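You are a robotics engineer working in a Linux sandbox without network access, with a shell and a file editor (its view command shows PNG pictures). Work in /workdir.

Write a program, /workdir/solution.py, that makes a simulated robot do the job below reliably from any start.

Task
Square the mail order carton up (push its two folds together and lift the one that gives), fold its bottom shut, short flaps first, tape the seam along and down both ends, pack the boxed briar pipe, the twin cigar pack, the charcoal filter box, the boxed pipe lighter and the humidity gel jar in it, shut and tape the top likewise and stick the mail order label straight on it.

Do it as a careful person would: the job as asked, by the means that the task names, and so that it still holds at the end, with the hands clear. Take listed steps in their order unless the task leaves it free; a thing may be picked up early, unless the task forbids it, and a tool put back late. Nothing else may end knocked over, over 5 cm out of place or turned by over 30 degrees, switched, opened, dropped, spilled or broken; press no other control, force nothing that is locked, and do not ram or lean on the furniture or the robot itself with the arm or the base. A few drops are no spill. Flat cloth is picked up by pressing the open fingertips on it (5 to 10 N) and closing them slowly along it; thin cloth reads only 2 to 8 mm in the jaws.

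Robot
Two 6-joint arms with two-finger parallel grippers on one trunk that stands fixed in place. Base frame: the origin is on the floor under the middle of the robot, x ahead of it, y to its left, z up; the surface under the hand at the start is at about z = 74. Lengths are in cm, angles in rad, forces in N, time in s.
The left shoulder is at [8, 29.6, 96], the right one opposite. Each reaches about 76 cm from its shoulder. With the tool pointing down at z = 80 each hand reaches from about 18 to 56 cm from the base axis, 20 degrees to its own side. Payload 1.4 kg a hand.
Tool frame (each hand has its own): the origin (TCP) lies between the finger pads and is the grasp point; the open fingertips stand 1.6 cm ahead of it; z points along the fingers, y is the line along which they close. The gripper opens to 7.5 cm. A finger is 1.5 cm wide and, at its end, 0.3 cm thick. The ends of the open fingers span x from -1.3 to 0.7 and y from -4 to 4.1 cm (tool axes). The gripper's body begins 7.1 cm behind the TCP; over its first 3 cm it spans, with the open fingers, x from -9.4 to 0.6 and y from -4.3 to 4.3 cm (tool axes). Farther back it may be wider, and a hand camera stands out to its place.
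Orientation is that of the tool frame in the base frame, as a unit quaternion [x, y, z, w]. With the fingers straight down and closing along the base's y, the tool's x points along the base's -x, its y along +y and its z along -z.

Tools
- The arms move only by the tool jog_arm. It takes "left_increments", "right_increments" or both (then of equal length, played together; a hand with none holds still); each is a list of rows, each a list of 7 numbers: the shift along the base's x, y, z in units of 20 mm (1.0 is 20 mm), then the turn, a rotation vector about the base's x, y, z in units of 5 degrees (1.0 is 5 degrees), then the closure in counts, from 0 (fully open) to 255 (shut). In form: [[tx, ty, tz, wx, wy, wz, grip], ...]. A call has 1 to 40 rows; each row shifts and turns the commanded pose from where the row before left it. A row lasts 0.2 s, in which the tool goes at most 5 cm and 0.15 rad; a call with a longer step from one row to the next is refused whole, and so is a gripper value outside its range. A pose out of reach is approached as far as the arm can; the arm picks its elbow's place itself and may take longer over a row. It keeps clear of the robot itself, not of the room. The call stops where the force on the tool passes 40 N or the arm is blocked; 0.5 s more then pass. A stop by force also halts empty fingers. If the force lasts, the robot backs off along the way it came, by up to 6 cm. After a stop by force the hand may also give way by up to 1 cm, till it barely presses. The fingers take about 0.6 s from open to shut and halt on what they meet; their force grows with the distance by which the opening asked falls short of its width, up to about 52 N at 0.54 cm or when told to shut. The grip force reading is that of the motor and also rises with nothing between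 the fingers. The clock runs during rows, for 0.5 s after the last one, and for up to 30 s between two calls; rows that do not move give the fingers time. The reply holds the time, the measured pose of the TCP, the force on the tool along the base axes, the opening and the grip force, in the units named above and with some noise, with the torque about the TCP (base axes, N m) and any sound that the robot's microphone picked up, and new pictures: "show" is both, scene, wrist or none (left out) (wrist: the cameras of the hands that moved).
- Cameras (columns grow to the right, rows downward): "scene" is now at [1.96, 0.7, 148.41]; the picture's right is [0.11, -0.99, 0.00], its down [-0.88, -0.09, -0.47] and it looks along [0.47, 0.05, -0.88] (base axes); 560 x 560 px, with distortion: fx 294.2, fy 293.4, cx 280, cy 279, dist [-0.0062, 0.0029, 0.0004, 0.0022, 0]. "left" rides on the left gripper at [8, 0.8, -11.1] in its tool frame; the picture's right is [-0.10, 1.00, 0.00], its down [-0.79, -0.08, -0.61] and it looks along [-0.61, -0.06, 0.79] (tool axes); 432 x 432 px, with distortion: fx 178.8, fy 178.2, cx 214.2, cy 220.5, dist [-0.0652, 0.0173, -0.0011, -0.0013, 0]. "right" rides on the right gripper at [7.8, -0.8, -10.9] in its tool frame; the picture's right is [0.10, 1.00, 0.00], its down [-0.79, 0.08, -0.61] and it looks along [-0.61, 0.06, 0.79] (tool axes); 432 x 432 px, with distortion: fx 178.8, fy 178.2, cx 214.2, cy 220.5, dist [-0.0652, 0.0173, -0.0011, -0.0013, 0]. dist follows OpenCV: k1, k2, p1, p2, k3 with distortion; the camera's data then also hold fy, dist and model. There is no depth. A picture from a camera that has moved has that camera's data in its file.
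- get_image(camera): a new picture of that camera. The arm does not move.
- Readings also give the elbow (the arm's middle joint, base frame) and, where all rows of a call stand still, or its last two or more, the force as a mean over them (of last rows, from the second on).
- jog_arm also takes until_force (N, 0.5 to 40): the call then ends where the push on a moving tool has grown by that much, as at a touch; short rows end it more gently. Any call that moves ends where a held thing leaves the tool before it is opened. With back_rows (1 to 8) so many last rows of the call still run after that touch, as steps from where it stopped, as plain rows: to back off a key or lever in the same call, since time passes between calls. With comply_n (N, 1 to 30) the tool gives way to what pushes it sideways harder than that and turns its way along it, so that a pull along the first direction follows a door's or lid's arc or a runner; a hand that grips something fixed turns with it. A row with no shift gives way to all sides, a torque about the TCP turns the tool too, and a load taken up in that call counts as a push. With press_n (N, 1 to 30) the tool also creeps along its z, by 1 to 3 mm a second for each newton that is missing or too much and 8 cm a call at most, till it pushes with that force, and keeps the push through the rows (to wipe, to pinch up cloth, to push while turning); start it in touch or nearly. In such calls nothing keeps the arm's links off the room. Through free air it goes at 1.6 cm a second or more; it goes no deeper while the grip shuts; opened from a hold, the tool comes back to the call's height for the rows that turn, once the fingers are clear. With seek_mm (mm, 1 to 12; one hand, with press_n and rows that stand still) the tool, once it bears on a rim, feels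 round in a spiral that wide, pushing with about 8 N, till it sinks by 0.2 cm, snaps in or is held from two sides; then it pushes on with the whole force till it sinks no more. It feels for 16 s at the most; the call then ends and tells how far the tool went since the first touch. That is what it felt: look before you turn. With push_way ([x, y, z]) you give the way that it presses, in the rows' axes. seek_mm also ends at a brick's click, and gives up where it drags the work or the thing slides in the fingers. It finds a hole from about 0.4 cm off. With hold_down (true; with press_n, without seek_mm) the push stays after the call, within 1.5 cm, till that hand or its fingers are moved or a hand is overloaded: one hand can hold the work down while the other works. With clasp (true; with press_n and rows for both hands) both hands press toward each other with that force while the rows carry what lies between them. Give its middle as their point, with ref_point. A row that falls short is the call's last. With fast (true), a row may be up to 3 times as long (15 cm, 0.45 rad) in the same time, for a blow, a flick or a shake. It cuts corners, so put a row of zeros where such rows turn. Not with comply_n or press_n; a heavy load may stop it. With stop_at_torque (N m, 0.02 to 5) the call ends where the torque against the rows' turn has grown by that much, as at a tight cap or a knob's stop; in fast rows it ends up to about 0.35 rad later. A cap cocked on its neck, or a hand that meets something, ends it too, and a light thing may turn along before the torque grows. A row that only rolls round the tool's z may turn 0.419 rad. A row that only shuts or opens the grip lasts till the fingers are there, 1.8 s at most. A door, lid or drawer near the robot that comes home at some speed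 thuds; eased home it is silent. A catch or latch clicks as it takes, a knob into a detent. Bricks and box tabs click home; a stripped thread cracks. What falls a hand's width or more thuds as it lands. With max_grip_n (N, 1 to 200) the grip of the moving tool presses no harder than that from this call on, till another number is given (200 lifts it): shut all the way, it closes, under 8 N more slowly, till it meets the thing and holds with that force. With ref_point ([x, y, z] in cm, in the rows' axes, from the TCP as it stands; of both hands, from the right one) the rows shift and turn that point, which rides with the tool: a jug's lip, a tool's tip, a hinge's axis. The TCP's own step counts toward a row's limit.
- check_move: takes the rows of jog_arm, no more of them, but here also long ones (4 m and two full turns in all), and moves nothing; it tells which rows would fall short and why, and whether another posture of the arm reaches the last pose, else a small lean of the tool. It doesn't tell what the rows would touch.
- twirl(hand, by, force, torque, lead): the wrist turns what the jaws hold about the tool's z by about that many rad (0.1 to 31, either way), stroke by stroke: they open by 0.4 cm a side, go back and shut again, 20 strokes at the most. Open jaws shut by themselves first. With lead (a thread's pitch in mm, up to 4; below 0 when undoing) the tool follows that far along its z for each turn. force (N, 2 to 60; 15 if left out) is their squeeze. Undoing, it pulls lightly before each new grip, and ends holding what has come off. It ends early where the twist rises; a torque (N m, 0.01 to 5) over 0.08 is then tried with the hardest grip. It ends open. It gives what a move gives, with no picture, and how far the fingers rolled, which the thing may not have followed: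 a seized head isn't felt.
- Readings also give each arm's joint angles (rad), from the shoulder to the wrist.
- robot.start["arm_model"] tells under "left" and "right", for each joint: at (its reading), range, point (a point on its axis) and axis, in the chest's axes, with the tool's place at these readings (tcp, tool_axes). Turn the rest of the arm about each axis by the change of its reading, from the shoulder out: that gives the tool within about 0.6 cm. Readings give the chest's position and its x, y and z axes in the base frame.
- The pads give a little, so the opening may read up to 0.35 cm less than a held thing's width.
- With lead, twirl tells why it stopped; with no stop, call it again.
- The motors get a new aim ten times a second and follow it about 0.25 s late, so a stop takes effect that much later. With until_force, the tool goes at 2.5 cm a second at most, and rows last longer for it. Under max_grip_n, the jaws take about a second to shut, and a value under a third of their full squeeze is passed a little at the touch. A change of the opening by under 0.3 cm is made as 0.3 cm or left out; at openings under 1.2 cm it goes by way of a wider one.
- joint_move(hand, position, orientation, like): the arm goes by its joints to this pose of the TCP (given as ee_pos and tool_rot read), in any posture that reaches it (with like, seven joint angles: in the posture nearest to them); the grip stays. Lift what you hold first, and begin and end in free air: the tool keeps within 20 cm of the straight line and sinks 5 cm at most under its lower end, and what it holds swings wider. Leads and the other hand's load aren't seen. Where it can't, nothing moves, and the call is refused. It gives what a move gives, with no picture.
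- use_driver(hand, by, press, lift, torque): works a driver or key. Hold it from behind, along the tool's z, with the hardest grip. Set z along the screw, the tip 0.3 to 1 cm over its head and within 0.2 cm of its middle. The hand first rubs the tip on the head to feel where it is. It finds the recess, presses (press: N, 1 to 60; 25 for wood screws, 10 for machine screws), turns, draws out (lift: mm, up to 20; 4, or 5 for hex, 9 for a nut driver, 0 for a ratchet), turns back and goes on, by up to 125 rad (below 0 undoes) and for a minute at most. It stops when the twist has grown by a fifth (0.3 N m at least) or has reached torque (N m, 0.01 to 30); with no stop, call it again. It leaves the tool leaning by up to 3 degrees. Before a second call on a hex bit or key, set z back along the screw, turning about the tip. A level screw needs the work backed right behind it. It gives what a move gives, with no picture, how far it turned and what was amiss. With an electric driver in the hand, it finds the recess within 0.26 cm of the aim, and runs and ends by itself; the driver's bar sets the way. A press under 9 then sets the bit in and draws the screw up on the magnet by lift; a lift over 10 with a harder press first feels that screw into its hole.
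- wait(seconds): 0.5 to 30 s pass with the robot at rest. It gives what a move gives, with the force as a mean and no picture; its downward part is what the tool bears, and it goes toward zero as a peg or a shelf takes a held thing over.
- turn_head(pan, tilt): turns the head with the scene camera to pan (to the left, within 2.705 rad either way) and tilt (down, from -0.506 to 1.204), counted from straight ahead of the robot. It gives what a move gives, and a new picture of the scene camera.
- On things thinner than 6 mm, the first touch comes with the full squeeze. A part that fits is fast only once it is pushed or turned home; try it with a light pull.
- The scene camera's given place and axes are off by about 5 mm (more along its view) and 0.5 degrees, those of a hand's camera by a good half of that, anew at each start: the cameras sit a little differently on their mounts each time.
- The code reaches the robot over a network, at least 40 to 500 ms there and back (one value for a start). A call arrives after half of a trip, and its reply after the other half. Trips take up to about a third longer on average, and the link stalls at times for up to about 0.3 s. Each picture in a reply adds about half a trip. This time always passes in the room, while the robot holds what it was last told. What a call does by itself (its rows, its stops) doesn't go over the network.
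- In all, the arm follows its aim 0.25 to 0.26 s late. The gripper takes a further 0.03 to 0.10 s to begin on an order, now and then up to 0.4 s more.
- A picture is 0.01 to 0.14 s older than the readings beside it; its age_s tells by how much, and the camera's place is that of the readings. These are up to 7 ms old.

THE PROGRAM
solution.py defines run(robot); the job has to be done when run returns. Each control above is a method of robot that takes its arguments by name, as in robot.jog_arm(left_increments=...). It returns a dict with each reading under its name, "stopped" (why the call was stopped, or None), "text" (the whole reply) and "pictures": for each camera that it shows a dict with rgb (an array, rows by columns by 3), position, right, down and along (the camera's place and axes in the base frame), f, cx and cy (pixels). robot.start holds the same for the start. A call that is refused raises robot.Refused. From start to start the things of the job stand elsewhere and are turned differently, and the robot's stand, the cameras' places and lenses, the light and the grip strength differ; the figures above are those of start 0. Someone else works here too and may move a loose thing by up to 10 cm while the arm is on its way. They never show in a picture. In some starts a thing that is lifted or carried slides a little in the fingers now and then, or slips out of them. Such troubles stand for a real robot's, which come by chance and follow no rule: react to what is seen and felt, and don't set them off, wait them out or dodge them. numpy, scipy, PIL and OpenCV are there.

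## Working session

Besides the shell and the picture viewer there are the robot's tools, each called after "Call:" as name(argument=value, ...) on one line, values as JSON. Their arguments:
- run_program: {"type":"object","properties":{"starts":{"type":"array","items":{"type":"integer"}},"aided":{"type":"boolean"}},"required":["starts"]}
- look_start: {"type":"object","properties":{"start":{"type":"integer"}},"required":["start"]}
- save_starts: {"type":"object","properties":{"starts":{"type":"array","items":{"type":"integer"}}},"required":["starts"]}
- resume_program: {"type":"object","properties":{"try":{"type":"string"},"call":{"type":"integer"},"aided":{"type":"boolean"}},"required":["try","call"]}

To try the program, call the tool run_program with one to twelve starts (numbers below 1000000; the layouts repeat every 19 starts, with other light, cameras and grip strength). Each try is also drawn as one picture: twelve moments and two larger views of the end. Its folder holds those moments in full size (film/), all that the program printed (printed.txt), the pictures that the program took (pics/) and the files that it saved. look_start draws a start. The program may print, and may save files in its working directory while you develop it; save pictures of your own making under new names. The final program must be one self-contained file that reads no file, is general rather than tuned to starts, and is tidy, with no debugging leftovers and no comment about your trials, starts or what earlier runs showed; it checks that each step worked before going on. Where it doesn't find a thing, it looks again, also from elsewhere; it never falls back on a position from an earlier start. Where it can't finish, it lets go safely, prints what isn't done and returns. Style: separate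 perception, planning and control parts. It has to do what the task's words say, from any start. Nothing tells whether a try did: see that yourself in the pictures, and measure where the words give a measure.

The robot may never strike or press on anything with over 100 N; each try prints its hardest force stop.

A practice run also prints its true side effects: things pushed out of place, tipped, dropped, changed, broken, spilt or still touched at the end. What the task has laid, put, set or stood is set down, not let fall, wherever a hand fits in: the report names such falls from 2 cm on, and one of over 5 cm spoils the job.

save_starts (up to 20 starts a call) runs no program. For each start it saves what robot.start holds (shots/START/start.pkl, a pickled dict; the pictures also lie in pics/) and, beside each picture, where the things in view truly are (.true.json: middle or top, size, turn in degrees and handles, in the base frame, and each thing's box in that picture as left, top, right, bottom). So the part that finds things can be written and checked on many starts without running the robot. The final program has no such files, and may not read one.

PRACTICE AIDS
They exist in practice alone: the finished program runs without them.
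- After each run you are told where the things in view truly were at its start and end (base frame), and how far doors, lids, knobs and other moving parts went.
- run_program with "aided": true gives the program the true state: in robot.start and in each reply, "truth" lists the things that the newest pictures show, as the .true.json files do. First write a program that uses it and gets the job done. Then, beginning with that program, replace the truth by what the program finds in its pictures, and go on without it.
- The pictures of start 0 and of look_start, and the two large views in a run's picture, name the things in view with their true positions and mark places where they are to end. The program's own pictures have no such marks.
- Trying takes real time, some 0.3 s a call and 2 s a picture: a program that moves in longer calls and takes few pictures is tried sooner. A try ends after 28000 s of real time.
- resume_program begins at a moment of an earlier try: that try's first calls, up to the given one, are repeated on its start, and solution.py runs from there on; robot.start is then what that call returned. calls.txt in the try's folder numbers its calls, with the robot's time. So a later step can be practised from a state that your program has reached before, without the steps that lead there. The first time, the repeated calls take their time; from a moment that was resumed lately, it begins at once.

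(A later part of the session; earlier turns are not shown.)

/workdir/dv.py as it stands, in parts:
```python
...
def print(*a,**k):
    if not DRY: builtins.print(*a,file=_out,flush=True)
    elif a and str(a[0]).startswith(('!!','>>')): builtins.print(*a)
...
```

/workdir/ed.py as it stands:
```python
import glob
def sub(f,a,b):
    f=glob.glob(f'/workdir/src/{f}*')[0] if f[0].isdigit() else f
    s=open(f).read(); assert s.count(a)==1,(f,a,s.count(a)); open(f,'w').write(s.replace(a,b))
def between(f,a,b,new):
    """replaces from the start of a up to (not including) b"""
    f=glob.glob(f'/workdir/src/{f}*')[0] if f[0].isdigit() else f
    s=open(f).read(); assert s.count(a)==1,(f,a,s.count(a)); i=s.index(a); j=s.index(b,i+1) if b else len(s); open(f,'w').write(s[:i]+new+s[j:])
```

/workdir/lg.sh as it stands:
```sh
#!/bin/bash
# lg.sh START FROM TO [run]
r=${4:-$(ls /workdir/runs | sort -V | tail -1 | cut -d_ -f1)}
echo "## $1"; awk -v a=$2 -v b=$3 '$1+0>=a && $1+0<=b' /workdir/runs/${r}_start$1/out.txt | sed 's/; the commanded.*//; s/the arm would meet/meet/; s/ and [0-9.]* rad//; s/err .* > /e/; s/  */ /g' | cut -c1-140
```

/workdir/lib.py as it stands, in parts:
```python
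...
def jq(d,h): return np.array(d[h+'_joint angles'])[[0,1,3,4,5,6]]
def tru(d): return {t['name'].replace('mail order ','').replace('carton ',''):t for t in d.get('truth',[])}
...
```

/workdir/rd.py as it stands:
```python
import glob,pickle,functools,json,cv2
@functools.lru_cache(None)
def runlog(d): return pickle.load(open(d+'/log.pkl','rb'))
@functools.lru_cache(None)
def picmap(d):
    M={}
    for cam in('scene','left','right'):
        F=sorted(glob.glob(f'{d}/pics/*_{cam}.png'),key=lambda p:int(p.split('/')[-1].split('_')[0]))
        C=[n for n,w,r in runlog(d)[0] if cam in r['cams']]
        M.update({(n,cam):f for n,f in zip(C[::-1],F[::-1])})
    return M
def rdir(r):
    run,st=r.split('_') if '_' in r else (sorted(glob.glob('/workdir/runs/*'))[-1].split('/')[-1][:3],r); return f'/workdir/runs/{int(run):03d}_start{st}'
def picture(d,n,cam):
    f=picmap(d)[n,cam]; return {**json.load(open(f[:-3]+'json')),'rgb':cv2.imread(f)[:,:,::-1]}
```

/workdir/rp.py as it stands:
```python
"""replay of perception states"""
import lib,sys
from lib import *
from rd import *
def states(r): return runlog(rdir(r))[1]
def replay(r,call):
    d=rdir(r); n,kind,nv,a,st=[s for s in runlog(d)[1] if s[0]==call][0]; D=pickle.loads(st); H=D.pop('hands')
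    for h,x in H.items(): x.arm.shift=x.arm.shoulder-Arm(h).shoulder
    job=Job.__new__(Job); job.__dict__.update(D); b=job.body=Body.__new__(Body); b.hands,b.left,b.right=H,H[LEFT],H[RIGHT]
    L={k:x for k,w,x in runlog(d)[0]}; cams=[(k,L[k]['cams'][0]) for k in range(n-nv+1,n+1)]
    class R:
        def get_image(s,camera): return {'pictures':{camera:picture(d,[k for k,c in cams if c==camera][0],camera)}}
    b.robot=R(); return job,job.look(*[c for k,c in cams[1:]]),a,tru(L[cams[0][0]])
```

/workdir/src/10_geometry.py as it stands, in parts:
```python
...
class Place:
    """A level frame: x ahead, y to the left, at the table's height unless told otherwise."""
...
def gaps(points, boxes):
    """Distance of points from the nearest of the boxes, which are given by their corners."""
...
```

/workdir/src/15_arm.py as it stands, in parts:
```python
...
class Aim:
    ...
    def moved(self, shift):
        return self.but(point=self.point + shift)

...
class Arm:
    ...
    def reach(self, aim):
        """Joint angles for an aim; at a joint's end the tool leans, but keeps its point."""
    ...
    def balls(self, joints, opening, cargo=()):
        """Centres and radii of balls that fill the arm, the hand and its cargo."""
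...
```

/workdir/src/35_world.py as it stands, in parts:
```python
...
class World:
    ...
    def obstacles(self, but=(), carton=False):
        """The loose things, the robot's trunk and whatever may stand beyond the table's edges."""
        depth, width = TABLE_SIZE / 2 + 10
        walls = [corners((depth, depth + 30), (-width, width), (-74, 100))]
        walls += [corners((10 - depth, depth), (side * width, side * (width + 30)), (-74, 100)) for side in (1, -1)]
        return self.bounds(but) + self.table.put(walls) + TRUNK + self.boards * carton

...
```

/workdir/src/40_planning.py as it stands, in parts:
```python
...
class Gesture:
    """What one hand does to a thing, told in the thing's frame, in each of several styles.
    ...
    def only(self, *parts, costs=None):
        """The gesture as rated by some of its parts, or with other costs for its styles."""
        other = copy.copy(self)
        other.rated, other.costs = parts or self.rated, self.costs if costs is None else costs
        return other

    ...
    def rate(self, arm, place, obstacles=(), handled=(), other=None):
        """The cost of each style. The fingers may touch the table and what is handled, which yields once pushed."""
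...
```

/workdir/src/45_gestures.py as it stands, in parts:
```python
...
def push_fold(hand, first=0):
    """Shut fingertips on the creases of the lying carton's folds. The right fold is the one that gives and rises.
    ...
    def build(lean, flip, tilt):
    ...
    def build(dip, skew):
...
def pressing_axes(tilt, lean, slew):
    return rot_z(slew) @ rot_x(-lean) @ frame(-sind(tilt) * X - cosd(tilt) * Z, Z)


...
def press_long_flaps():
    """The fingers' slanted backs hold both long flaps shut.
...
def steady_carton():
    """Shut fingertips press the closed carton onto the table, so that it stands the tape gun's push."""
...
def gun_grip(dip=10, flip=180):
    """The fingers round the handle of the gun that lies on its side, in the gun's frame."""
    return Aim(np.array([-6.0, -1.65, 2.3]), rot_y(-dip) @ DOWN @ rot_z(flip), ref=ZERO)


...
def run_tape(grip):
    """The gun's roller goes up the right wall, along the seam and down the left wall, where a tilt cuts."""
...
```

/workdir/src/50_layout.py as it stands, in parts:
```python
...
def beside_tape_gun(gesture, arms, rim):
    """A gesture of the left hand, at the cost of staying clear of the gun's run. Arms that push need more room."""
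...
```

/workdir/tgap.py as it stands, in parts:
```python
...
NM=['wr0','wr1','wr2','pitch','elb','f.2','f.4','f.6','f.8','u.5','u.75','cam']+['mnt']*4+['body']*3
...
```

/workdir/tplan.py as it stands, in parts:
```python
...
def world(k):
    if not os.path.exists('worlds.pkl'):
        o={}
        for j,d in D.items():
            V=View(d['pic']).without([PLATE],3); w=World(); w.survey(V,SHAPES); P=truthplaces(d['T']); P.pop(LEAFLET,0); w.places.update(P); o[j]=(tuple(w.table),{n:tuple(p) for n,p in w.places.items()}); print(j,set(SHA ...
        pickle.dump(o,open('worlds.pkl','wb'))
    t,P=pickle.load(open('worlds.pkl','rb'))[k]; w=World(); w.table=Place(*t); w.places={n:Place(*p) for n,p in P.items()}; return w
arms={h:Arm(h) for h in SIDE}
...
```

View /workdir/v/a.png

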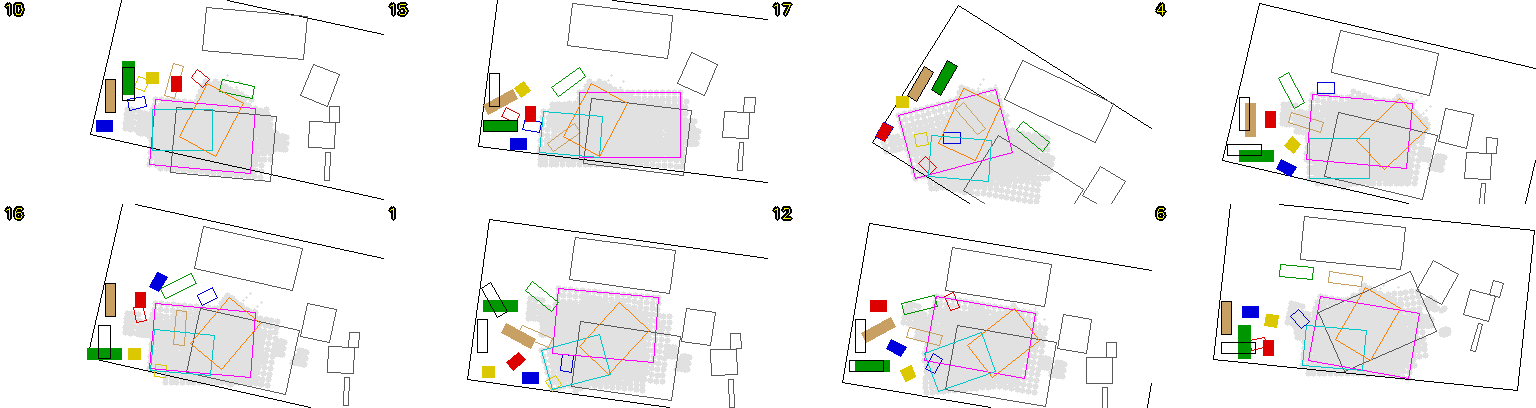

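```bash
cd /workdir; grep layout runs/067_start12/out.txt; ./lg.sh 12 100 150 067 | grep -v -E "back_off|lambda"; ./lg.sh 12 250 286 067 | grep -v -E "put15[3-9]|put160|pick13[67]"
```

```text
97 layout (46.0,0.0,-10.0) (34.0,-14.0,5.0) (34.0,-14.0,10.0) (40.0,-10.0,65.0) (42.0,-6.0,30.0) (34.0,0.0,20.0) (38.0,-14.0,10.0) (42.0,-20.0,38.0)
## 12
102 CONFIRM flat carton 1 (33.9,-8.7,-10.2) 
103 crack_fold103 L(0.2,0.1,0.2) R(0.0,0.0,-0.1) 
104 crack_fold104 L(-0.0,-0.0,0.0) 
105 crack_fold105 L(-0.0,0.1,-0.1) R(-0.2,0.8,0.2) row 7: meet the robot's body; short by 1.1 cm 
106 crack_fold105 L(-0.1,-0.2,-0.1) row 1: meet the robot's body; short by 2.6 cm 
107 crack_fold108 L(-12.3,-9.4,-0.1) R(-12.4,-8.7,-2.5) row 1: meet the robot's body; short by 3.2 cm 
107 PRINT Trouble: the right arm is hemmed in.
113 plan crack_fold101 l 0.0 0 0 45
113 plan crack_fold101 r 1.2 15 0 25
118 CONFIRM flat carton 1 (33.9,-7.2,-6.6) 
119 crack_fold103 L(0.1,0.2,1.6) R(-0.2,-0.4,2.3) row 4: meet the robot's body; short by 0.8 cm 
120 crack_fold103 L(0.2,0.2,1.4) row 1: meet the robot's body; short by 1.1 cm 
121 crack_fold103 L(-0.1,0.0,0.0) row 1: meet the robot's body; short by 2.2 cm 
122 crack_fold104 row 1: meet the robot's body; short by 3.1 cm 
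122 PRINT Trouble: the right arm is hemmed in.
129 plan crack_fold101 l 0.0 0 0 45
129 plan crack_fold101 r 1.3 15 0 25
134 CONFIRM flat carton 1 (33.9,-7.2,-6.6) 
135 crack_fold103 L(0.2,0.3,0.8) R(-0.1,-0.2,2.3) row 5: meet the robot's body; short by 1.0 cm 
136 crack_fold103 L(0.1,0.2,0.1) row 1: meet the robot's body; short by 1.6 cm 
137 crack_fold104 L(0.1,-0.1,0.1) row 1: meet the robot's body; short by 2.1 cm 
138 crack_fold105 L(0.1,0.8,0.2) row 1: meet the robot's body; short by 2.7 cm 
139 crack_fold105 row 1: meet the robot's body; short by 2.8 cm 
140 crack_fold105 L(-0.1,0.9,-0.2) row 1: meet the robot's body; short by 2.7 cm 
141 crack_fold105 L(-0.1,0.7,-0.2) row 1: meet the robot's body; short by 2.8 cm 
142 crack_fold105 L(-0.2,-0.4,-0.2) row 1: meet the robot's body; short by 3.4 cm 
142 PRINT Trouble: the right arm is hemmed in.
150 plan crack_fold101 l 0.0 0 0 45
150 plan crack_fold101 r 1.3 0 0 25
## 12
250 fetch_gun236/pick144 R(0.2,-0.6,0.7) 
250 plan hold_shut239 l 0.1 28 -10
252 SEE 1 (43.2,-9.5,70.2) s88 [32 84 42 86] e(-0.2,0.0,0.1)0.3
253 hold_shut240 L(-0.1,-0.0,0.2) 
254 hold_shut242 L(1.2,0.0,0.8) nb47 fb46 ft5 
255 hold_shut242 L(0.6,0.5,-1.5) nb78 fb77 ft1 
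256 hold_shut242 L(0.6,0.1,-0.8) nb90 fb85 
257 hold_shut242 L(0.5,-0.2,-0.5) 
257 plan tape260 r 1.7
258 tape260/go86 R(-4.5,-8.6,4.4) ft-2 
260 SEE 1 (41.0,-9.8,69.2) s88 [89 90 89 90] e(-0.2,0.1,0.1)0.4
261 roll_tape253 R(0.1,-0.4,0.2) 
262 roll_tape253 L(-0.2,0.1,-0.6) R(-1.9,0.3,1.2) rip 
263 roll_tape253 R(0.3,-0.5,0.5) 
264 roll_tape253 R(0.3,-2.2,-0.4) 
265 tape262 L(0.0,-0.2,-0.1) 
265 plan tape263 l 0.0 10 0 34 -2
266 tape263/go86 L(0.1,-0.1,0.3) nt4 
267 SEE 1 (40.3,-9.3,69.7) s87 [89 90 89 90] e(-0.2,0.1,0.1)0.3
268 roll_tape253 R(-0.1,-2.2,-0.7) snap 
269 tape266 L(-0.2,0.2,-0.6) fb90 
270 roll_tape253 R(0.3,-0.5,0.9) rip 
271 roll_tape253 R(0.1,-0.3,0.8) rip 
272 roll_tape253 R(0.4,0.7,1.5) snap 
273 roll_tape253 R(0.3,-0.3,1.0) 
274 tape269 L(0.1,-0.1,-0.2) 
285 SEE 1 (40.3,-9.6,69.7) s87 [89 90 89 90] e(-0.3,0.0,0.1)0.3
285 PRINT Trouble: the bottom is not taped from end to end.
286 attempt32/<lambda>200 R(0.3,-0.7,1.0) 
```

```bash
cd /workdir; cat > tp.sh <<'E'
#!/bin/bash
# tp.sh RUN : one line per taping pass
for d in $(ls -d /workdir/runs/$1_start* | sort -V); do awk -v d=${d##*start} '/plan hold_shut/{o=d" "$1" "s" ["$6" "$7"]"; f=1} /SEE/{s=$4; if(f&&f<3){o=o" > "$4; f++}} /roll_tape/{r=""; for(i=3;i<=NF;i++) if($i~/^R\(/) r=$i; o=o" "r ($0~/rip/?"r":"") ($0~/snap/?"s":"") ($0~/meet/?"M":"") ($0~/reach|range|limit/?"X":"")} /put153|PRINT/{if(f)print o; f=0}' $d/out.txt; done | sed 's/\([(,]-\?\)0\./\1./g; s/R(/(/g'
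E
chmod +x tp.sh; ./tp.sh 067
```

```text
1 184 (45.0,-7.0,70.4) [28 -10] > (45.0,-7.0,70.3) > (42.6,-7.2,71.9) (-.3,.0,-.7) (-1.4,.6,-.2)r (-.2,.0,-.4) (6.4,-5.3,-3.0)
1 227 (32.3,25.4,78.4) [20 0] > (32.4,25.5,78.1) > (32.2,26.0,77.9) (-.2,-.3,-.4) (-1.6,.3,-.1) (1.1,-.2,-.5) (6.5,-7.6,-7.0)
1 264 (30.1,26.3,80.9) [20 10] > (30.1,26.3,80.6) > (30.4,27.4,84.8) (-.2,.1,-.4) (-1.8,.3,-.3)r (.7,-.2,-.2) (8.2,-5.9,-6.8)
1 301 (30.0,26.7,82.1) [20 10] > (30.0,26.7,81.7) > (30.5,28.1,87.4) (.0,.1,-.1) (-2.1,.3,-.4)r (.4,.0,-.6) (8.2,-5.3,-6.6)
2 185 (52.9,-5.5,61.2) [28 10] > (52.9,-5.5,61.2) > (49.8,-6.3,53.7) (-.4,.0,-.7) (-.4,.4,-.1)r (.1,.2,-.5) (-.7,.4,-.3)r (-.4,.4,-.4)r (2.1,-1.6,3.4)rM M M M M M M M (-.0,-.2,-.4) (.3,-.8,-.0)r (1.0,.6,1.4)s (-.3,.2,-7.1)M M M M M
2 247 (50.1,-6.7,54.5) [28 10] > (50.0,-6.7,54.4) > (49.9,-6.5,54.0) (-.4,-.3,-1.1) (-.5,.2,-.3)r (-.2,-.2,-.8) (.2,-.3,-.1)r (-.2,.3,-.2)r (-.3,-.1,-.2)r (.0,-.7,-.3)r (.9,.8,1.7)s (-.4,-.0,-.6)
2 460 (50.5,-10.6,59.0) [20 10] > (50.5,-10.7,58.9) > (50.0,-10.8,60.2) (-.0,.1,-.1) (-.4,.2,-.3)rs (.4,-.0,.1) (-.4,.5,-.2)r (-.3,.3,-.2)r (-.0,.2,-.1)r (.2,-.6,.1)rs (.9,1.2,1.8)s (.0,.3,.1)
3 186 (45.1,-7.2,68.1) [20 0] > (45.1,-7.2,68.0) > (42.2,-8.5,63.0) (-.2,-.2,-.5) (-.9,.3,-.3)r (-.0,-.2,-.3) (-.6,.1,-.5)r (-.4,.0,-.5)r (-.1,-.0,.0)r (.0,-.1,-.2)r (.3,1.5,1.5)s (.0,.1,-.1)
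3 400 (51.1,-10.5,59.1) [28 10] > (51.1,-10.5,59.1) > (50.4,-10.7,60.5) (-.5,.2,-.6) (-.6,.3,-.5)rs (.2,-.2,-.2) (-.6,.0,-.3)r (-.4,.1,-.4)r (-.4,.1,-.5)r (-.1,-1.0,-.5)rs (.8,1.3,1.5)s (-.5,.3,-.3)
4 185 (46.5,-3.7,69.6) [20 0] > (46.5,-3.7,69.5) > (43.7,-4.7,64.1) (-.0,-.1,-.5) (-1.3,.4,.2)r (.1,-.0,-.2) (-1.0,-.0,-.5)r (-.5,.2,-.4)r (-.0,-.1,.0)r (.2,-.5,-.3)r (.5,1.3,1.7)s (-.0,-.0,-.0)
4 418 (45.2,-20.6,42.2) [28 10] > (45.2,-20.6,42.2) > (44.8,-20.6,43.0) (.1,.1,.2) (-.1,.4,-.4)rs (-.1,.1,-.4) (-.9,.6,-.6)r (-.2,.6,-.5)r (.0,.1,-.3)r (.2,-.8,-.2)rs (1.0,.7,1.2)s (-.0,.3,-.2)
6 228 (47.0,-7.4,66.4) [20 0] > (47.1,-7.5,66.3) > (44.5,-8.0,63.9) (-.2,-.2,-.6) (-1.2,.2,-.2)r (.1,-.2,-.2) (5.4,-6.9,-3.5)
6 273 (51.3,25.9,56.1) [28 10] > (51.3,25.9,56.3)
6 301 (51.1,26.5,53.9) [28 10] > (51.1,26.5,54.0)
6 329 (50.7,27.1,51.6) [28 10] > (50.6,27.1,51.7)
10 295 (49.9,-7.7,63.0) [28 0] > (49.9,-7.7,63.1) > (46.6,-8.6,59.0) (-.3,-.0,-.9) (-1.3,.5,-.3)r (-.3,.1,-.6) (-.9,.3,-.7)r (-.6,.4,-.9)r (-.1,-.0,-.3)r (.2,-.8,-.4)r (.6,.7,1.1)s (-.1,.3,-.4)
12 250 (43.2,-9.5,70.3) [28 -10] > (43.2,-9.5,70.2) > (41.0,-9.8,69.2) (.1,-.4,.2) (-1.9,.3,1.2)r (.3,-.5,.5) (.3,-2.2,-.4) (-.1,-2.2,-.7)s (.3,-.5,.9)r (.1,-.3,.8)r (.4,.7,1.5)s (.3,-.3,1.0)
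12 296 (40.3,-9.6,69.7) [28 -10] > (40.2,-9.6,69.5) > (40.1,-9.8,69.3) (-.0,-.3,.4) (-2.2,.4,1.4)r (.3,-.4,.6) (-1.7,-.9,-.7)r (-.8,-1.0,-1.0)r (.3,-.7,1.0)r (.5,-.8,.7)r (.6,-.0,1.5)s (.4,-.3,.7)
12 508 (42.7,-21.7,36.2) [28 10] > (42.7,-21.7,36.2) > (40.7,-22.3,34.3) (.1,-.5,.6) (-.4,.4,.7)rs (.3,-.4,.4) (-1.7,.1,-.7)r (-.6,.0,-.9)r (1.8,-2.8,4.0)rM M M M M M (1.4,-2.4,3.4)M (1.3,-2.2,3.2)M (.5,-.9,.5) (.3,-.7,.4)r (.4,.1,1.1)s (.3,-.8,-5.2)M (.3,-1.4,-4.5)M M M
12 568 (40.7,-22.1,34.1) [28 10] > (40.6,-22.1,34.1) > (40.6,-22.1,34.3) (-.0,-.8,.2) (-.9,-.2,.0) (.2,-1.0,-.0) (1.5,-9.4,-1.1)r (-.6,-.8,-2.1) (-.3,-1.9,-2.8)M (-.2,-.5,-1.9)M M (.0,-.1,-1.4)M M M M M M M M M M M M M M M M M M M M (-.5,.9,1.4) (1.0,-1.6,-8.3)M M M M M M
15 184 (50.4,-11.9,60.1) [28 10] > (50.4,-11.9,60.2) > (47.1,-12.7,51.9) (-.2,-.2,-.6) (-.8,.3,.0)r (-.1,-.1,-.4) (-.7,.1,-.5)r (-.4,.2,-.6)r (-.0,-.1,-.0)r (.1,-.8,-.1)r (1.0,.9,1.4)s (.0,.1,-.2)
15 397 (50.5,-8.7,61.8) [20 0] > (50.5,-8.7,61.6) > (50.4,-8.7,61.7) (-.3,-.2,-.7) (-.5,.1,-.5)rs (.0,-.1,-.3) (-1.0,.1,-.6)r (-.8,.1,-.7)r (-.2,-.0,-.1)r (.4,-1.4,-.2)rs (1.1,.5,1.4)s (-.2,-.0,-.1)
16 182 (44.9,-15.6,57.9) [28 0] > (44.9,-15.6,57.8) > (42.1,-16.2,51.1) (-.2,-.1,-.2) (-1.3,.8,.1)r (-.1,-.2,-.1) (-1.2,.1,-.5)r (-.3,-.2,-.6)r (-.1,-.1,.1)r (.1,-.6,-.2)r (.6,.8,1.3)s (-.0,.0,-.0)
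```

```bash
cd /workdir; export OMP_NUM_THREADS=1; grep -E "plan tape263" runs/067_start{2,3,4,10,12,15,16}/out.txt | sed 's/runs.067_start//; s/.out.txt//; s/ *plan tape263//' | tr '\n' '|'; cat tgap.py; python3 tgap.py 067_2:204 067_2:210 067_12:530
```

```text
2:202 l 1.2 28 15 42 0.5|2:262 l 1.2 28 15 42 0.5|2:475 l 0.4 10 15 42 0.5|3:203 l 0.1 20 0 42 -2|3:415 l 0.5 20 15 42 0.5|4:202 l 0.1 10 0 42 0.5|4:433 l 1.2 28 15 42 0.5|10:312 l 0.2 10 15 42 0.5|12:265 l 0.0 10 0 34 -2|12:311 l 0.0 10 0 34 -2|12:524 l 2.5 28 15 34 0.5|12:583 l 2.4 28 15 34 0.5|12:585 l 2.1 28 15 34 0.5|15:201 l 0.8 20 15 42 0.5|15:412 l 0.2 10 15 42 0.5|16:199 l 0.2 10 15 42 0.5|"""tgap.py RUN_START:call ...: closest balls between the arms + drawing"""
import sys,lib,pickle,glob
from lib import *
from rd import *
NM=['wr0','wr1','wr2','pitch','elb','f.2','f.4','f.6','f.8','u.5','u.75','cam']+['mnt']*4+['body']*3
def draw(B,extra=()):
    ims=[]
    for ax in((1,0,2),(1,2,0)):
        S=4; im=np.full((300,400,3),255,np.uint8)
        f=lambda p:(int((50-p[1])*S),int(((70-p[0]) if ax[1]==0 else (140-p[2]))*S))
        for so in extra: cv2.polylines(im,[cv2.convexHull(np.int32([f(p) for p in so]))],True,(150,100,40))
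        for (c,r),col in zip(B,((0,0,255),(255,0,0))):
            for p,q in zip(c,r): cv2.circle(im,f(p),int(q*S),col,1,cv2.LINE_AA)
        ims.append(im)
    return np.vstack(ims)
def pairs(B,n=3):
    G=cdist(B[0][0],B[1][0])-B[0][1][:,None]-B[1][1]; nm=lambda i:NM[i] if i<len(NM) else 'h%d'%i
    return [f'{nm(i)}-{nm(j)} {G[i,j]:.1f}' for i,j in zip(*np.unravel_index(np.argsort(G.ravel())[:n],G.shape))]
if __name__=='__main__':
  ims=[]
  for a in sys.argv[1:]:
    r,c=a.split(':'); d=rdir(r); n,D,H=pickle.load(open(sorted(glob.glob(d+'/ck*.pkl'))[-1],'rb'))
    rep=[x for x in runlog(d)[0] if x[0]==int(c)][0][2]
    B=[H[h].arm.balls(jq(rep,h)+H[h].arm.offsets,rep[h+'_grip_width']) for h in SIDE]
    print(a,pairs(B),jq(rep,LEFT),jq(rep,RIGHT)); ims.append(caption(draw(B),a))
  grid(ims,4)Traceback (most recent call last):
  File "/workdir/tgap.py", line 24, in <module>
    B=[H[h].arm.balls(jq(rep,h)+H[h].arm.offsets,rep[h+'_grip_width']) for h in SIDE]
                      ~~^^^^^^^
  File "/workdir/lib.py", line 17, in jq
    def jq(d,h): return np.array(d[h+'_joint angles'])[[0,1,3,4,5,6]]
                                 ~^^^^^^^^^^^^^^^^^^^
KeyError: 'left_joint angles'
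```

View /workdir/v/a.png

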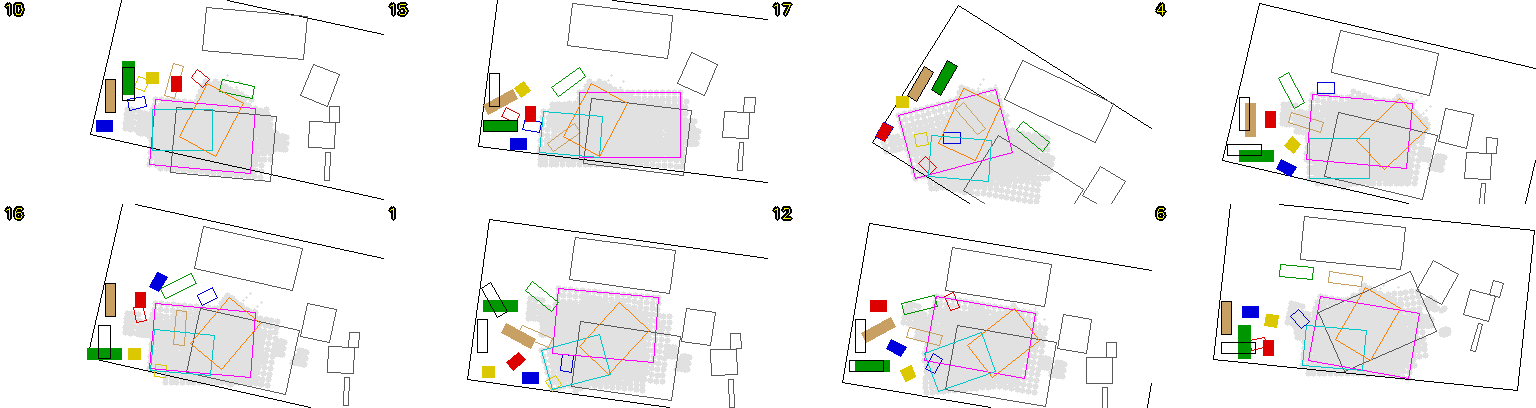

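```bash
cd /workdir; export OMP_NUM_THREADS=1; cat > e.py <<'E'
from ed import *
between('45','    def build(lean, slew, tilt, left):','def gun_grip','''    def build(lean, slew, tilt, left):
        aim = Aim(np.array([np.interp(left, (0.5, 4), (3.5, 6.3)), left, 0.6]), pressing_axes(tilt, lean, slew))
        aside = aim.but(point=np.array([7, left, 3.6]))
        return {"enter": [aside], "press": [aim.moved(1.5 * Z), aim, aim.but(force=-20 * Z)], "leave": [aim, aside]}

    return Gesture(LEFT, build, lean=(10, 20, 0, 30), slew=(0, 15, 30), tilt=(34, 25, 42), left=(0.5, -2, 6))


''')
E
python3 e.py; cat > tch.py <<'E'
from tplan import *
from multiprocessing import Pool
ch=lambda c:'#' if c>3 else '+' if c>=.95 else str(int(c*10))
def row(a):
    H,x=a; o=[[],[],[]]
    for yaw in (40,47,54,61,68):
        R=[Place(x,y,yaw,74+H) for y in range(4,-25,-4)]
        o[0].append(''.join(ch(run_tape(gun_grip()).rate(arms[RIGHT],r,TRUNK).min()) for r in R))
        for k,g in ((1,steady_carton()),(2,press_long_flaps())): o[k].append(''.join(ch(beside_tape_gun(g,arms,r).costs.min()) for r in R))
    return f'{H} {x} '+' || '.join(' '.join(s) for s in o)
with Pool(2) as P: print('\n'.join(P.map(row,[(H,x) for H in(18.7,10.3) for x in range(52,37,-2)])))
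E
time python3 tch.py
```

```text
18.7 52 00000000 0000015# #+++#### ######## ######## || ####+++# ##+6444+ #9111278 30011114 00000022 || 1112+### 000117## 000011## 0000024# 000001+#
18.7 50 00000000 00000004 100015## ######## ######## || ####+8++ ##+42148 +8111127 30000123 00000002 || 10111+## 000011## 0000013# 0000005# 0000013+
18.7 48 00000000 00000001 0000003# 7333+### ######## || ###++549 ##+31148 +7111111 30000012 00000000 || 000012## 0000012# 0000001+ 0000002+ 0000004+
18.7 46 00000000 00000001 00000027 000003## ##+##### || ###+6344 ##+21127 +6100111 30000001 00000001 || 0000013# 0000001+ 00000013 0000000+ 00000028
18.7 44 00000000 00000002 00000028 0000039# 21114### || ###+4214 ##+11111 +6000011 30000000 00000001 || 0000001+ 00000012 00000005 00000012 0000000+
18.7 42 00000000 00000002 0000002+ 110003+# 10004+## || ###+3113 ##910111 +4000001 20000000 00000002 || 00000012 00000001 00000001 00000003 00000012
18.7 40 00000000 01220001 8987702+ ++++02++ +++04++# || ###+2112 #+710001 +4000000 30000000 00000012 || 00000001 00000001 00000000 00000001 00000013
18.7 38 01133110 ++++++51 +####719 ####458+ ###++9+# || ###+1011 #+500001 +3000000 30000000 00000023 || 00000001 00000000 00000000 00000000 00000124
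10.3 52 00000000 00000007 000001+# +433+### ######## || ###++68+ ##+41146 +6111116 40000012 00000001 || 000114## 0000015# 0000011# 00000047 0000002+
10.3 50 00000000 0000001+ 000002+# 00003+## ######## || ###+9448 ##+31128 +7001111 30000002 00000000 || 0000116# 0000011# 00000013 00000008 00000035
10.3 48 00000001 0000002+ 000004+# 4444++## 976++### || ###+7234 ##+21115 +7000011 30000000 00000000 || 0000011# 00000013 00000002 00000002 00000006
10.3 46 00000003 1111115+ 55555++# 5555++## 556+#### || ###+5113 ##+10111 +6000001 20000000 00000000 || 00000013 00000001 00000002 00000001 00000002
10.3 44 11111127 777777++ ++++++## +++++### ++++#### || ###+4112 ##+10011 +5000000 20000000 00000001 || 00000001 00000001 00000000 00000002 00000001
10.3 42 ++++++++ ######## ######## ######## ######## || ###+2111 ##800001 +3000000 10000000 00000002 || 00000001 00000000 00000000 00000000 00000012
10.3 40 ######## ######## ######## ######## ######## || ###+2011 #+600000 +2000000 10000000 00000012 || 00000000 00000000 00000000 00000000 00000013
10.3 38 ######## ######## ######## ######## ######## || ###+1001 #+300000 +2000000 10000000 00000013 || 00000000 00000000 00000000 00000000 00000124
real	0m14.841s
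user	0m28.371s
sys	0m0.528s
```

```bash
cd /workdir; export OMP_NUM_THREADS=1; cat > t.py <<'E'
from tplan import *
from tgap import NM
g=run_tape(gun_grip()); w=g.way(0,Place(44,-8,54,84.3)); A=arms[RIGHT]
for p in ('second edge','second wall','cut','leave'):
    for a in w[p]:
        q=A.reach(a); c,r=A.balls(q,0,g.cargo); G=gaps(c,TRUNK)-r; k=G.argmin(); print(p,'%.1f'%G.min(),NM[k] if k<len(NM) else k,c[k],r[k],q)
for k in (12,4,0,1,9,13):
    W=world(k); print(k,[W.places[LEAFLET].at(-9.6,y)[:2] for y in(21,-21)],W.places[FEEDER].at()[:2])
E
python3 t.py
```

```text
second edge 6.8 u.5 [  6.05 -29.84 109.07] 4.3 [ 1.29 -0.14  2.54 -0.69  2.04 -0.75]
second edge 6.9 u.5 [  6.23 -28.6  109.19] 4.3 [ 1.41 -0.04  2.51 -0.76  2.17 -0.8 ]
second edge 6.5 pitch [  8.84  -8.99 106.25] 4.2 [ 1.44 -0.01  2.51 -0.8   2.2  -0.84]
second edge 4.1 pitch [  7.11  -7.33 106.32] 4.2 [ 1.52  0.05  2.45 -0.79  2.28 -0.82]
second edge 2.4 cam [17.57 -4.52 94.24] 2.0 [ 1.52  0.17  2.51 -0.97  2.28 -0.82]
second wall 2.2 cam [18.21 -4.99 93.84] 2.0 [ 1.5   0.17  2.54 -1.    2.26 -0.83]
second wall -0.3 cam [18.21 -4.99 90.14] 2.0 [ 1.5   0.33  2.57 -1.19  2.26 -0.83]
cut 2.2 cam [20.41 -6.58 91.67] 2.0 [ 1.36  0.1   2.62 -1.    2.1  -0.63]
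cut 4.8 cam [22.81 -8.33 92.6 ] 2.0 [ 1.18 -0.07  2.64 -0.84  1.88 -0.44]
leave 2.7 cam [20.8  -6.87 91.86] 2.0 [ 1.33  0.07  2.62 -0.97  2.06 -0.6 ]
leave 1.1 cam [17.6  -4.54 92.95] 2.0 [ 1.48  0.12  2.54 -0.92  2.22 -0.64]
leave 6.6 u.5 [  5.88 -30.63 108.93] 4.3 [ 1.38 -0.2   2.37 -0.43  2.1  -0.52]
12 [array([64.1 ,  6.23]), array([ 57.15, -35.19])] [ 44.4 -47.6]
4 [array([69.86,  5.4 ]), array([ 60.35, -35.51])] [ 45.2 -46.4]
0 [array([60.01, 28.91]), array([ 58.43, -13.06])] [ 65.2 -36.1]
1 [array([68.49,  2.62]), array([ 62.71, -38.98])] [ 47.4 -50.9]
9 [array([69.32, 17.83]), array([ 63.68, -23.79])] [ 48.9 -35.1]
13 [array([64.8 , 28.13]), array([ 64.85, -13.87])] [ 68.4 -28.1]
```

```bash
cd /workdir; export OMP_NUM_THREADS=1; grep "plan crack" runs/067_start12/out.txt | head -2; cat > t.py <<'E'
from rp import *
from tgap import NM
job,views,a,T=replay('067_12',102); A=job.body.right.arm
for n,w,rep in runlog(rdir('067_12'))[0]:
    if n in(103,105,106,119,138,156,158):
        q=jq(rep,RIGHT)+A.offsets; c,r=A.balls(q,0); G=gaps(c,TRUNK)-r; print(n,q,[(NM[k] if k<len(NM) else k,c[k],round(G[k],1)) for k in np.argsort(G)[:2]])
g=push_fold(RIGHT).only('enter','land'); W=job.world; f=W.places[FLAT]
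for nm,ob in (('none',[]),('trunk',TRUNK),('all',W.obstacles((FLAT,)))): print(nm,np.minimum(g.rate(A,f,ob),9).round(1).reshape(6,6).tolist())
print(W.places[GUN],W.places[FEEDER])
E
python3 t.py; python3 m.py 250,150,560,460 1.5 2 067_12:100,116
```

```text
97   plan crack_fold101 l 0.0 0 0 45
97   plan crack_fold101 r 0.2 0 0 35
103 [-0.7   0.64  2.07  0.77  1.05 -0.61] [('cam', array([ 19.03, -45.73,  86.14]), np.float64(1.7)), ('mnt', array([ 21.8 , -45.56,  86.6 ]), np.float64(5.0))]
105 [-0.67  0.66  2.1   0.74  1.02 -0.58] [('cam', array([ 19.06, -44.48,  85.38]), np.float64(1.0)), ('mnt', array([ 21.84, -44.34,  85.81]), np.float64(4.6))]
106 [-0.67  0.66  2.1   0.73  1.03 -0.58] [('cam', array([ 19.05, -44.58,  85.35]), np.float64(1.0)), ('mnt', array([ 21.83, -44.42,  85.77]), np.float64(4.6))]
119 [-0.63  0.29  2.36  0.45  1.07 -0.45] [('cam', array([ 18.21, -41.95,  87.54]), np.float64(-0.3)), ('mnt', array([ 20.85, -41.81,  88.52]), np.float64(3.4))]
138 [-0.62  0.29  2.36  0.45  1.07 -0.44] [('cam', array([ 18.35, -41.8 ,  87.56]), np.float64(-0.1)), ('mnt', array([ 20.99, -41.66,  88.54]), np.float64(3.6))]
156 [-0.55  0.52  2.11  0.7   1.18 -0.47] [('cam', array([ 21.37, -43.52,  88.46]), np.float64(2.9)), ('u.5', array([ 14.55, -34.43, 107.21]), np.float64(5.6))]
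158 [-0.52  0.56  2.13  0.66  1.15 -0.43] [('cam', array([ 21.44, -42.13,  87.24]), np.float64(2.9)), ('u.5', array([ 15.09, -34.41, 106.93]), np.float64(5.5))]
none [[0.0, 0.0, 0.1, 5.5, 9.0, 2.8], [0.2, 0.2, 0.2, 5.7, 9.0, 3.1], [0.2, 0.2, 0.3, 6.0, 9.0, 3.1], [0.4, 0.4, 0.4, 6.6, 9.0, 4.0], [0.4, 0.4, 0.7, 6.7, 9.0, 3.6], [0.7, 1.3, 0.6, 9.0, 9.0, 7.5]]
trunk [[0.2, 0.2, 0.1, 5.6, 9.0, 2.8], [4.4, 4.5, 3.1, 7.5, 9.0, 4.8], [0.2, 0.2, 0.3, 6.0, 9.0, 3.1], [9.0, 9.0, 9.0, 9.0, 9.0, 9.0], [0.4, 0.4, 0.7, 6.7, 9.0, 3.6], [9.0, 9.0, 9.0, 9.0, 9.0, 9.0]]
all [[0.2, 0.2, 0.4, 5.6, 9.0, 3.4], [4.4, 4.5, 3.1, 7.5, 9.0, 4.8], [2.0, 2.1, 5.5, 6.5, 9.0, 4.8], [9.0, 9.0, 9.0, 9.0, 9.0, 9.0], [8.3, 4.9, 9.0, 9.0, 9.0, 9.0], [9.0, 9.0, 9.0, 9.0, 9.0, 9.0]]
Place(x=np.float64(26.875531891761053), y=np.float64(-58.315547066133966), yaw=np.float64(-6.499408407702606), z=74.0) Place(x=np.float64(44.150604388741215), y=np.float64(-47.5272915083691), yaw=np.float64(-9.876346832753429), z=74.0)
(465, 930, 3)
```

View /workdir/v/a.png

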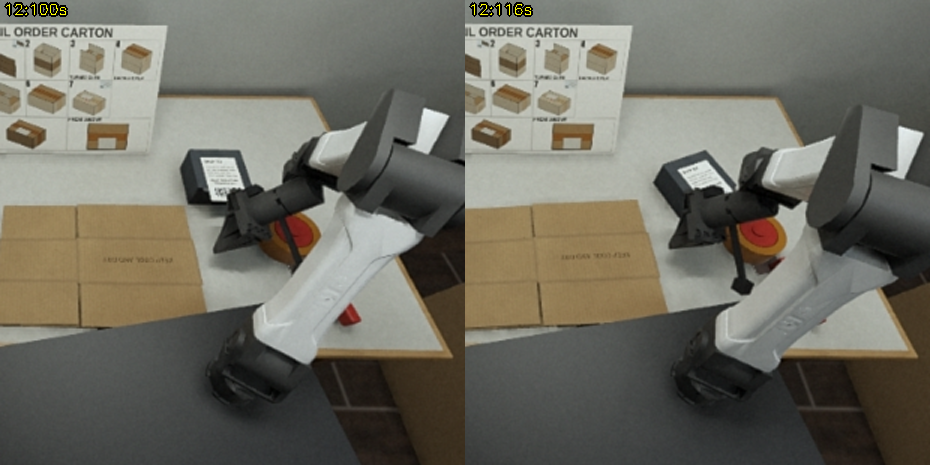

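```bash
cd /workdir; export OMP_NUM_THREADS=1; cat > tmv.py <<'E'
"""tmv.py RUN_START...: when did bystanders move"""
from rp import *
for r in sys.argv[1:]:
  last={}; o=[]
  for n,w,rep in runlog(rdir(r))[0]:
    for k,t in tru(rep).items():
        if 'centre' in t and ('feeder' in k or k=='leaflet' or 'printer' in k or k=='label' and 'stick' not in w):
            v=np.r_[t['centre'][:2],t['yaw']/6]
            if k in last and np.abs(v-last[k]).max()>.4: o.append(f'{n} {w} {k} {(v-last[k])*(1,1,6)}')
            last[k]=v
  print(r,*o[:6],sep='\n  ')
E
python3 tmv.py $(ls -d runs/067* | sed 's/.*\///; s/start//') | grep -B1 '^  '
```

```text
067_1
  203 tape263/look35 leaflet [ 1.8 -0.2  2. ]
--
067_12
  108 attempt32/<lambda>200 label [-2.1 -3.5 22. ]
  111 attempt32/go86 label feeder [-2.2 -2.5 22. ]
067_15
  463 return_gun328/look35 label [-17.9  45.4  -4. ]
--
067_2
  526 return_gun328/look35 label [-19.9  26.3 -35. ]
067_3
  466 return_gun328/look35 label [-19.8  24.2 -53. ]
067_4
  484 return_gun328/look35 label [  0.7  29.6 -34. ]
```

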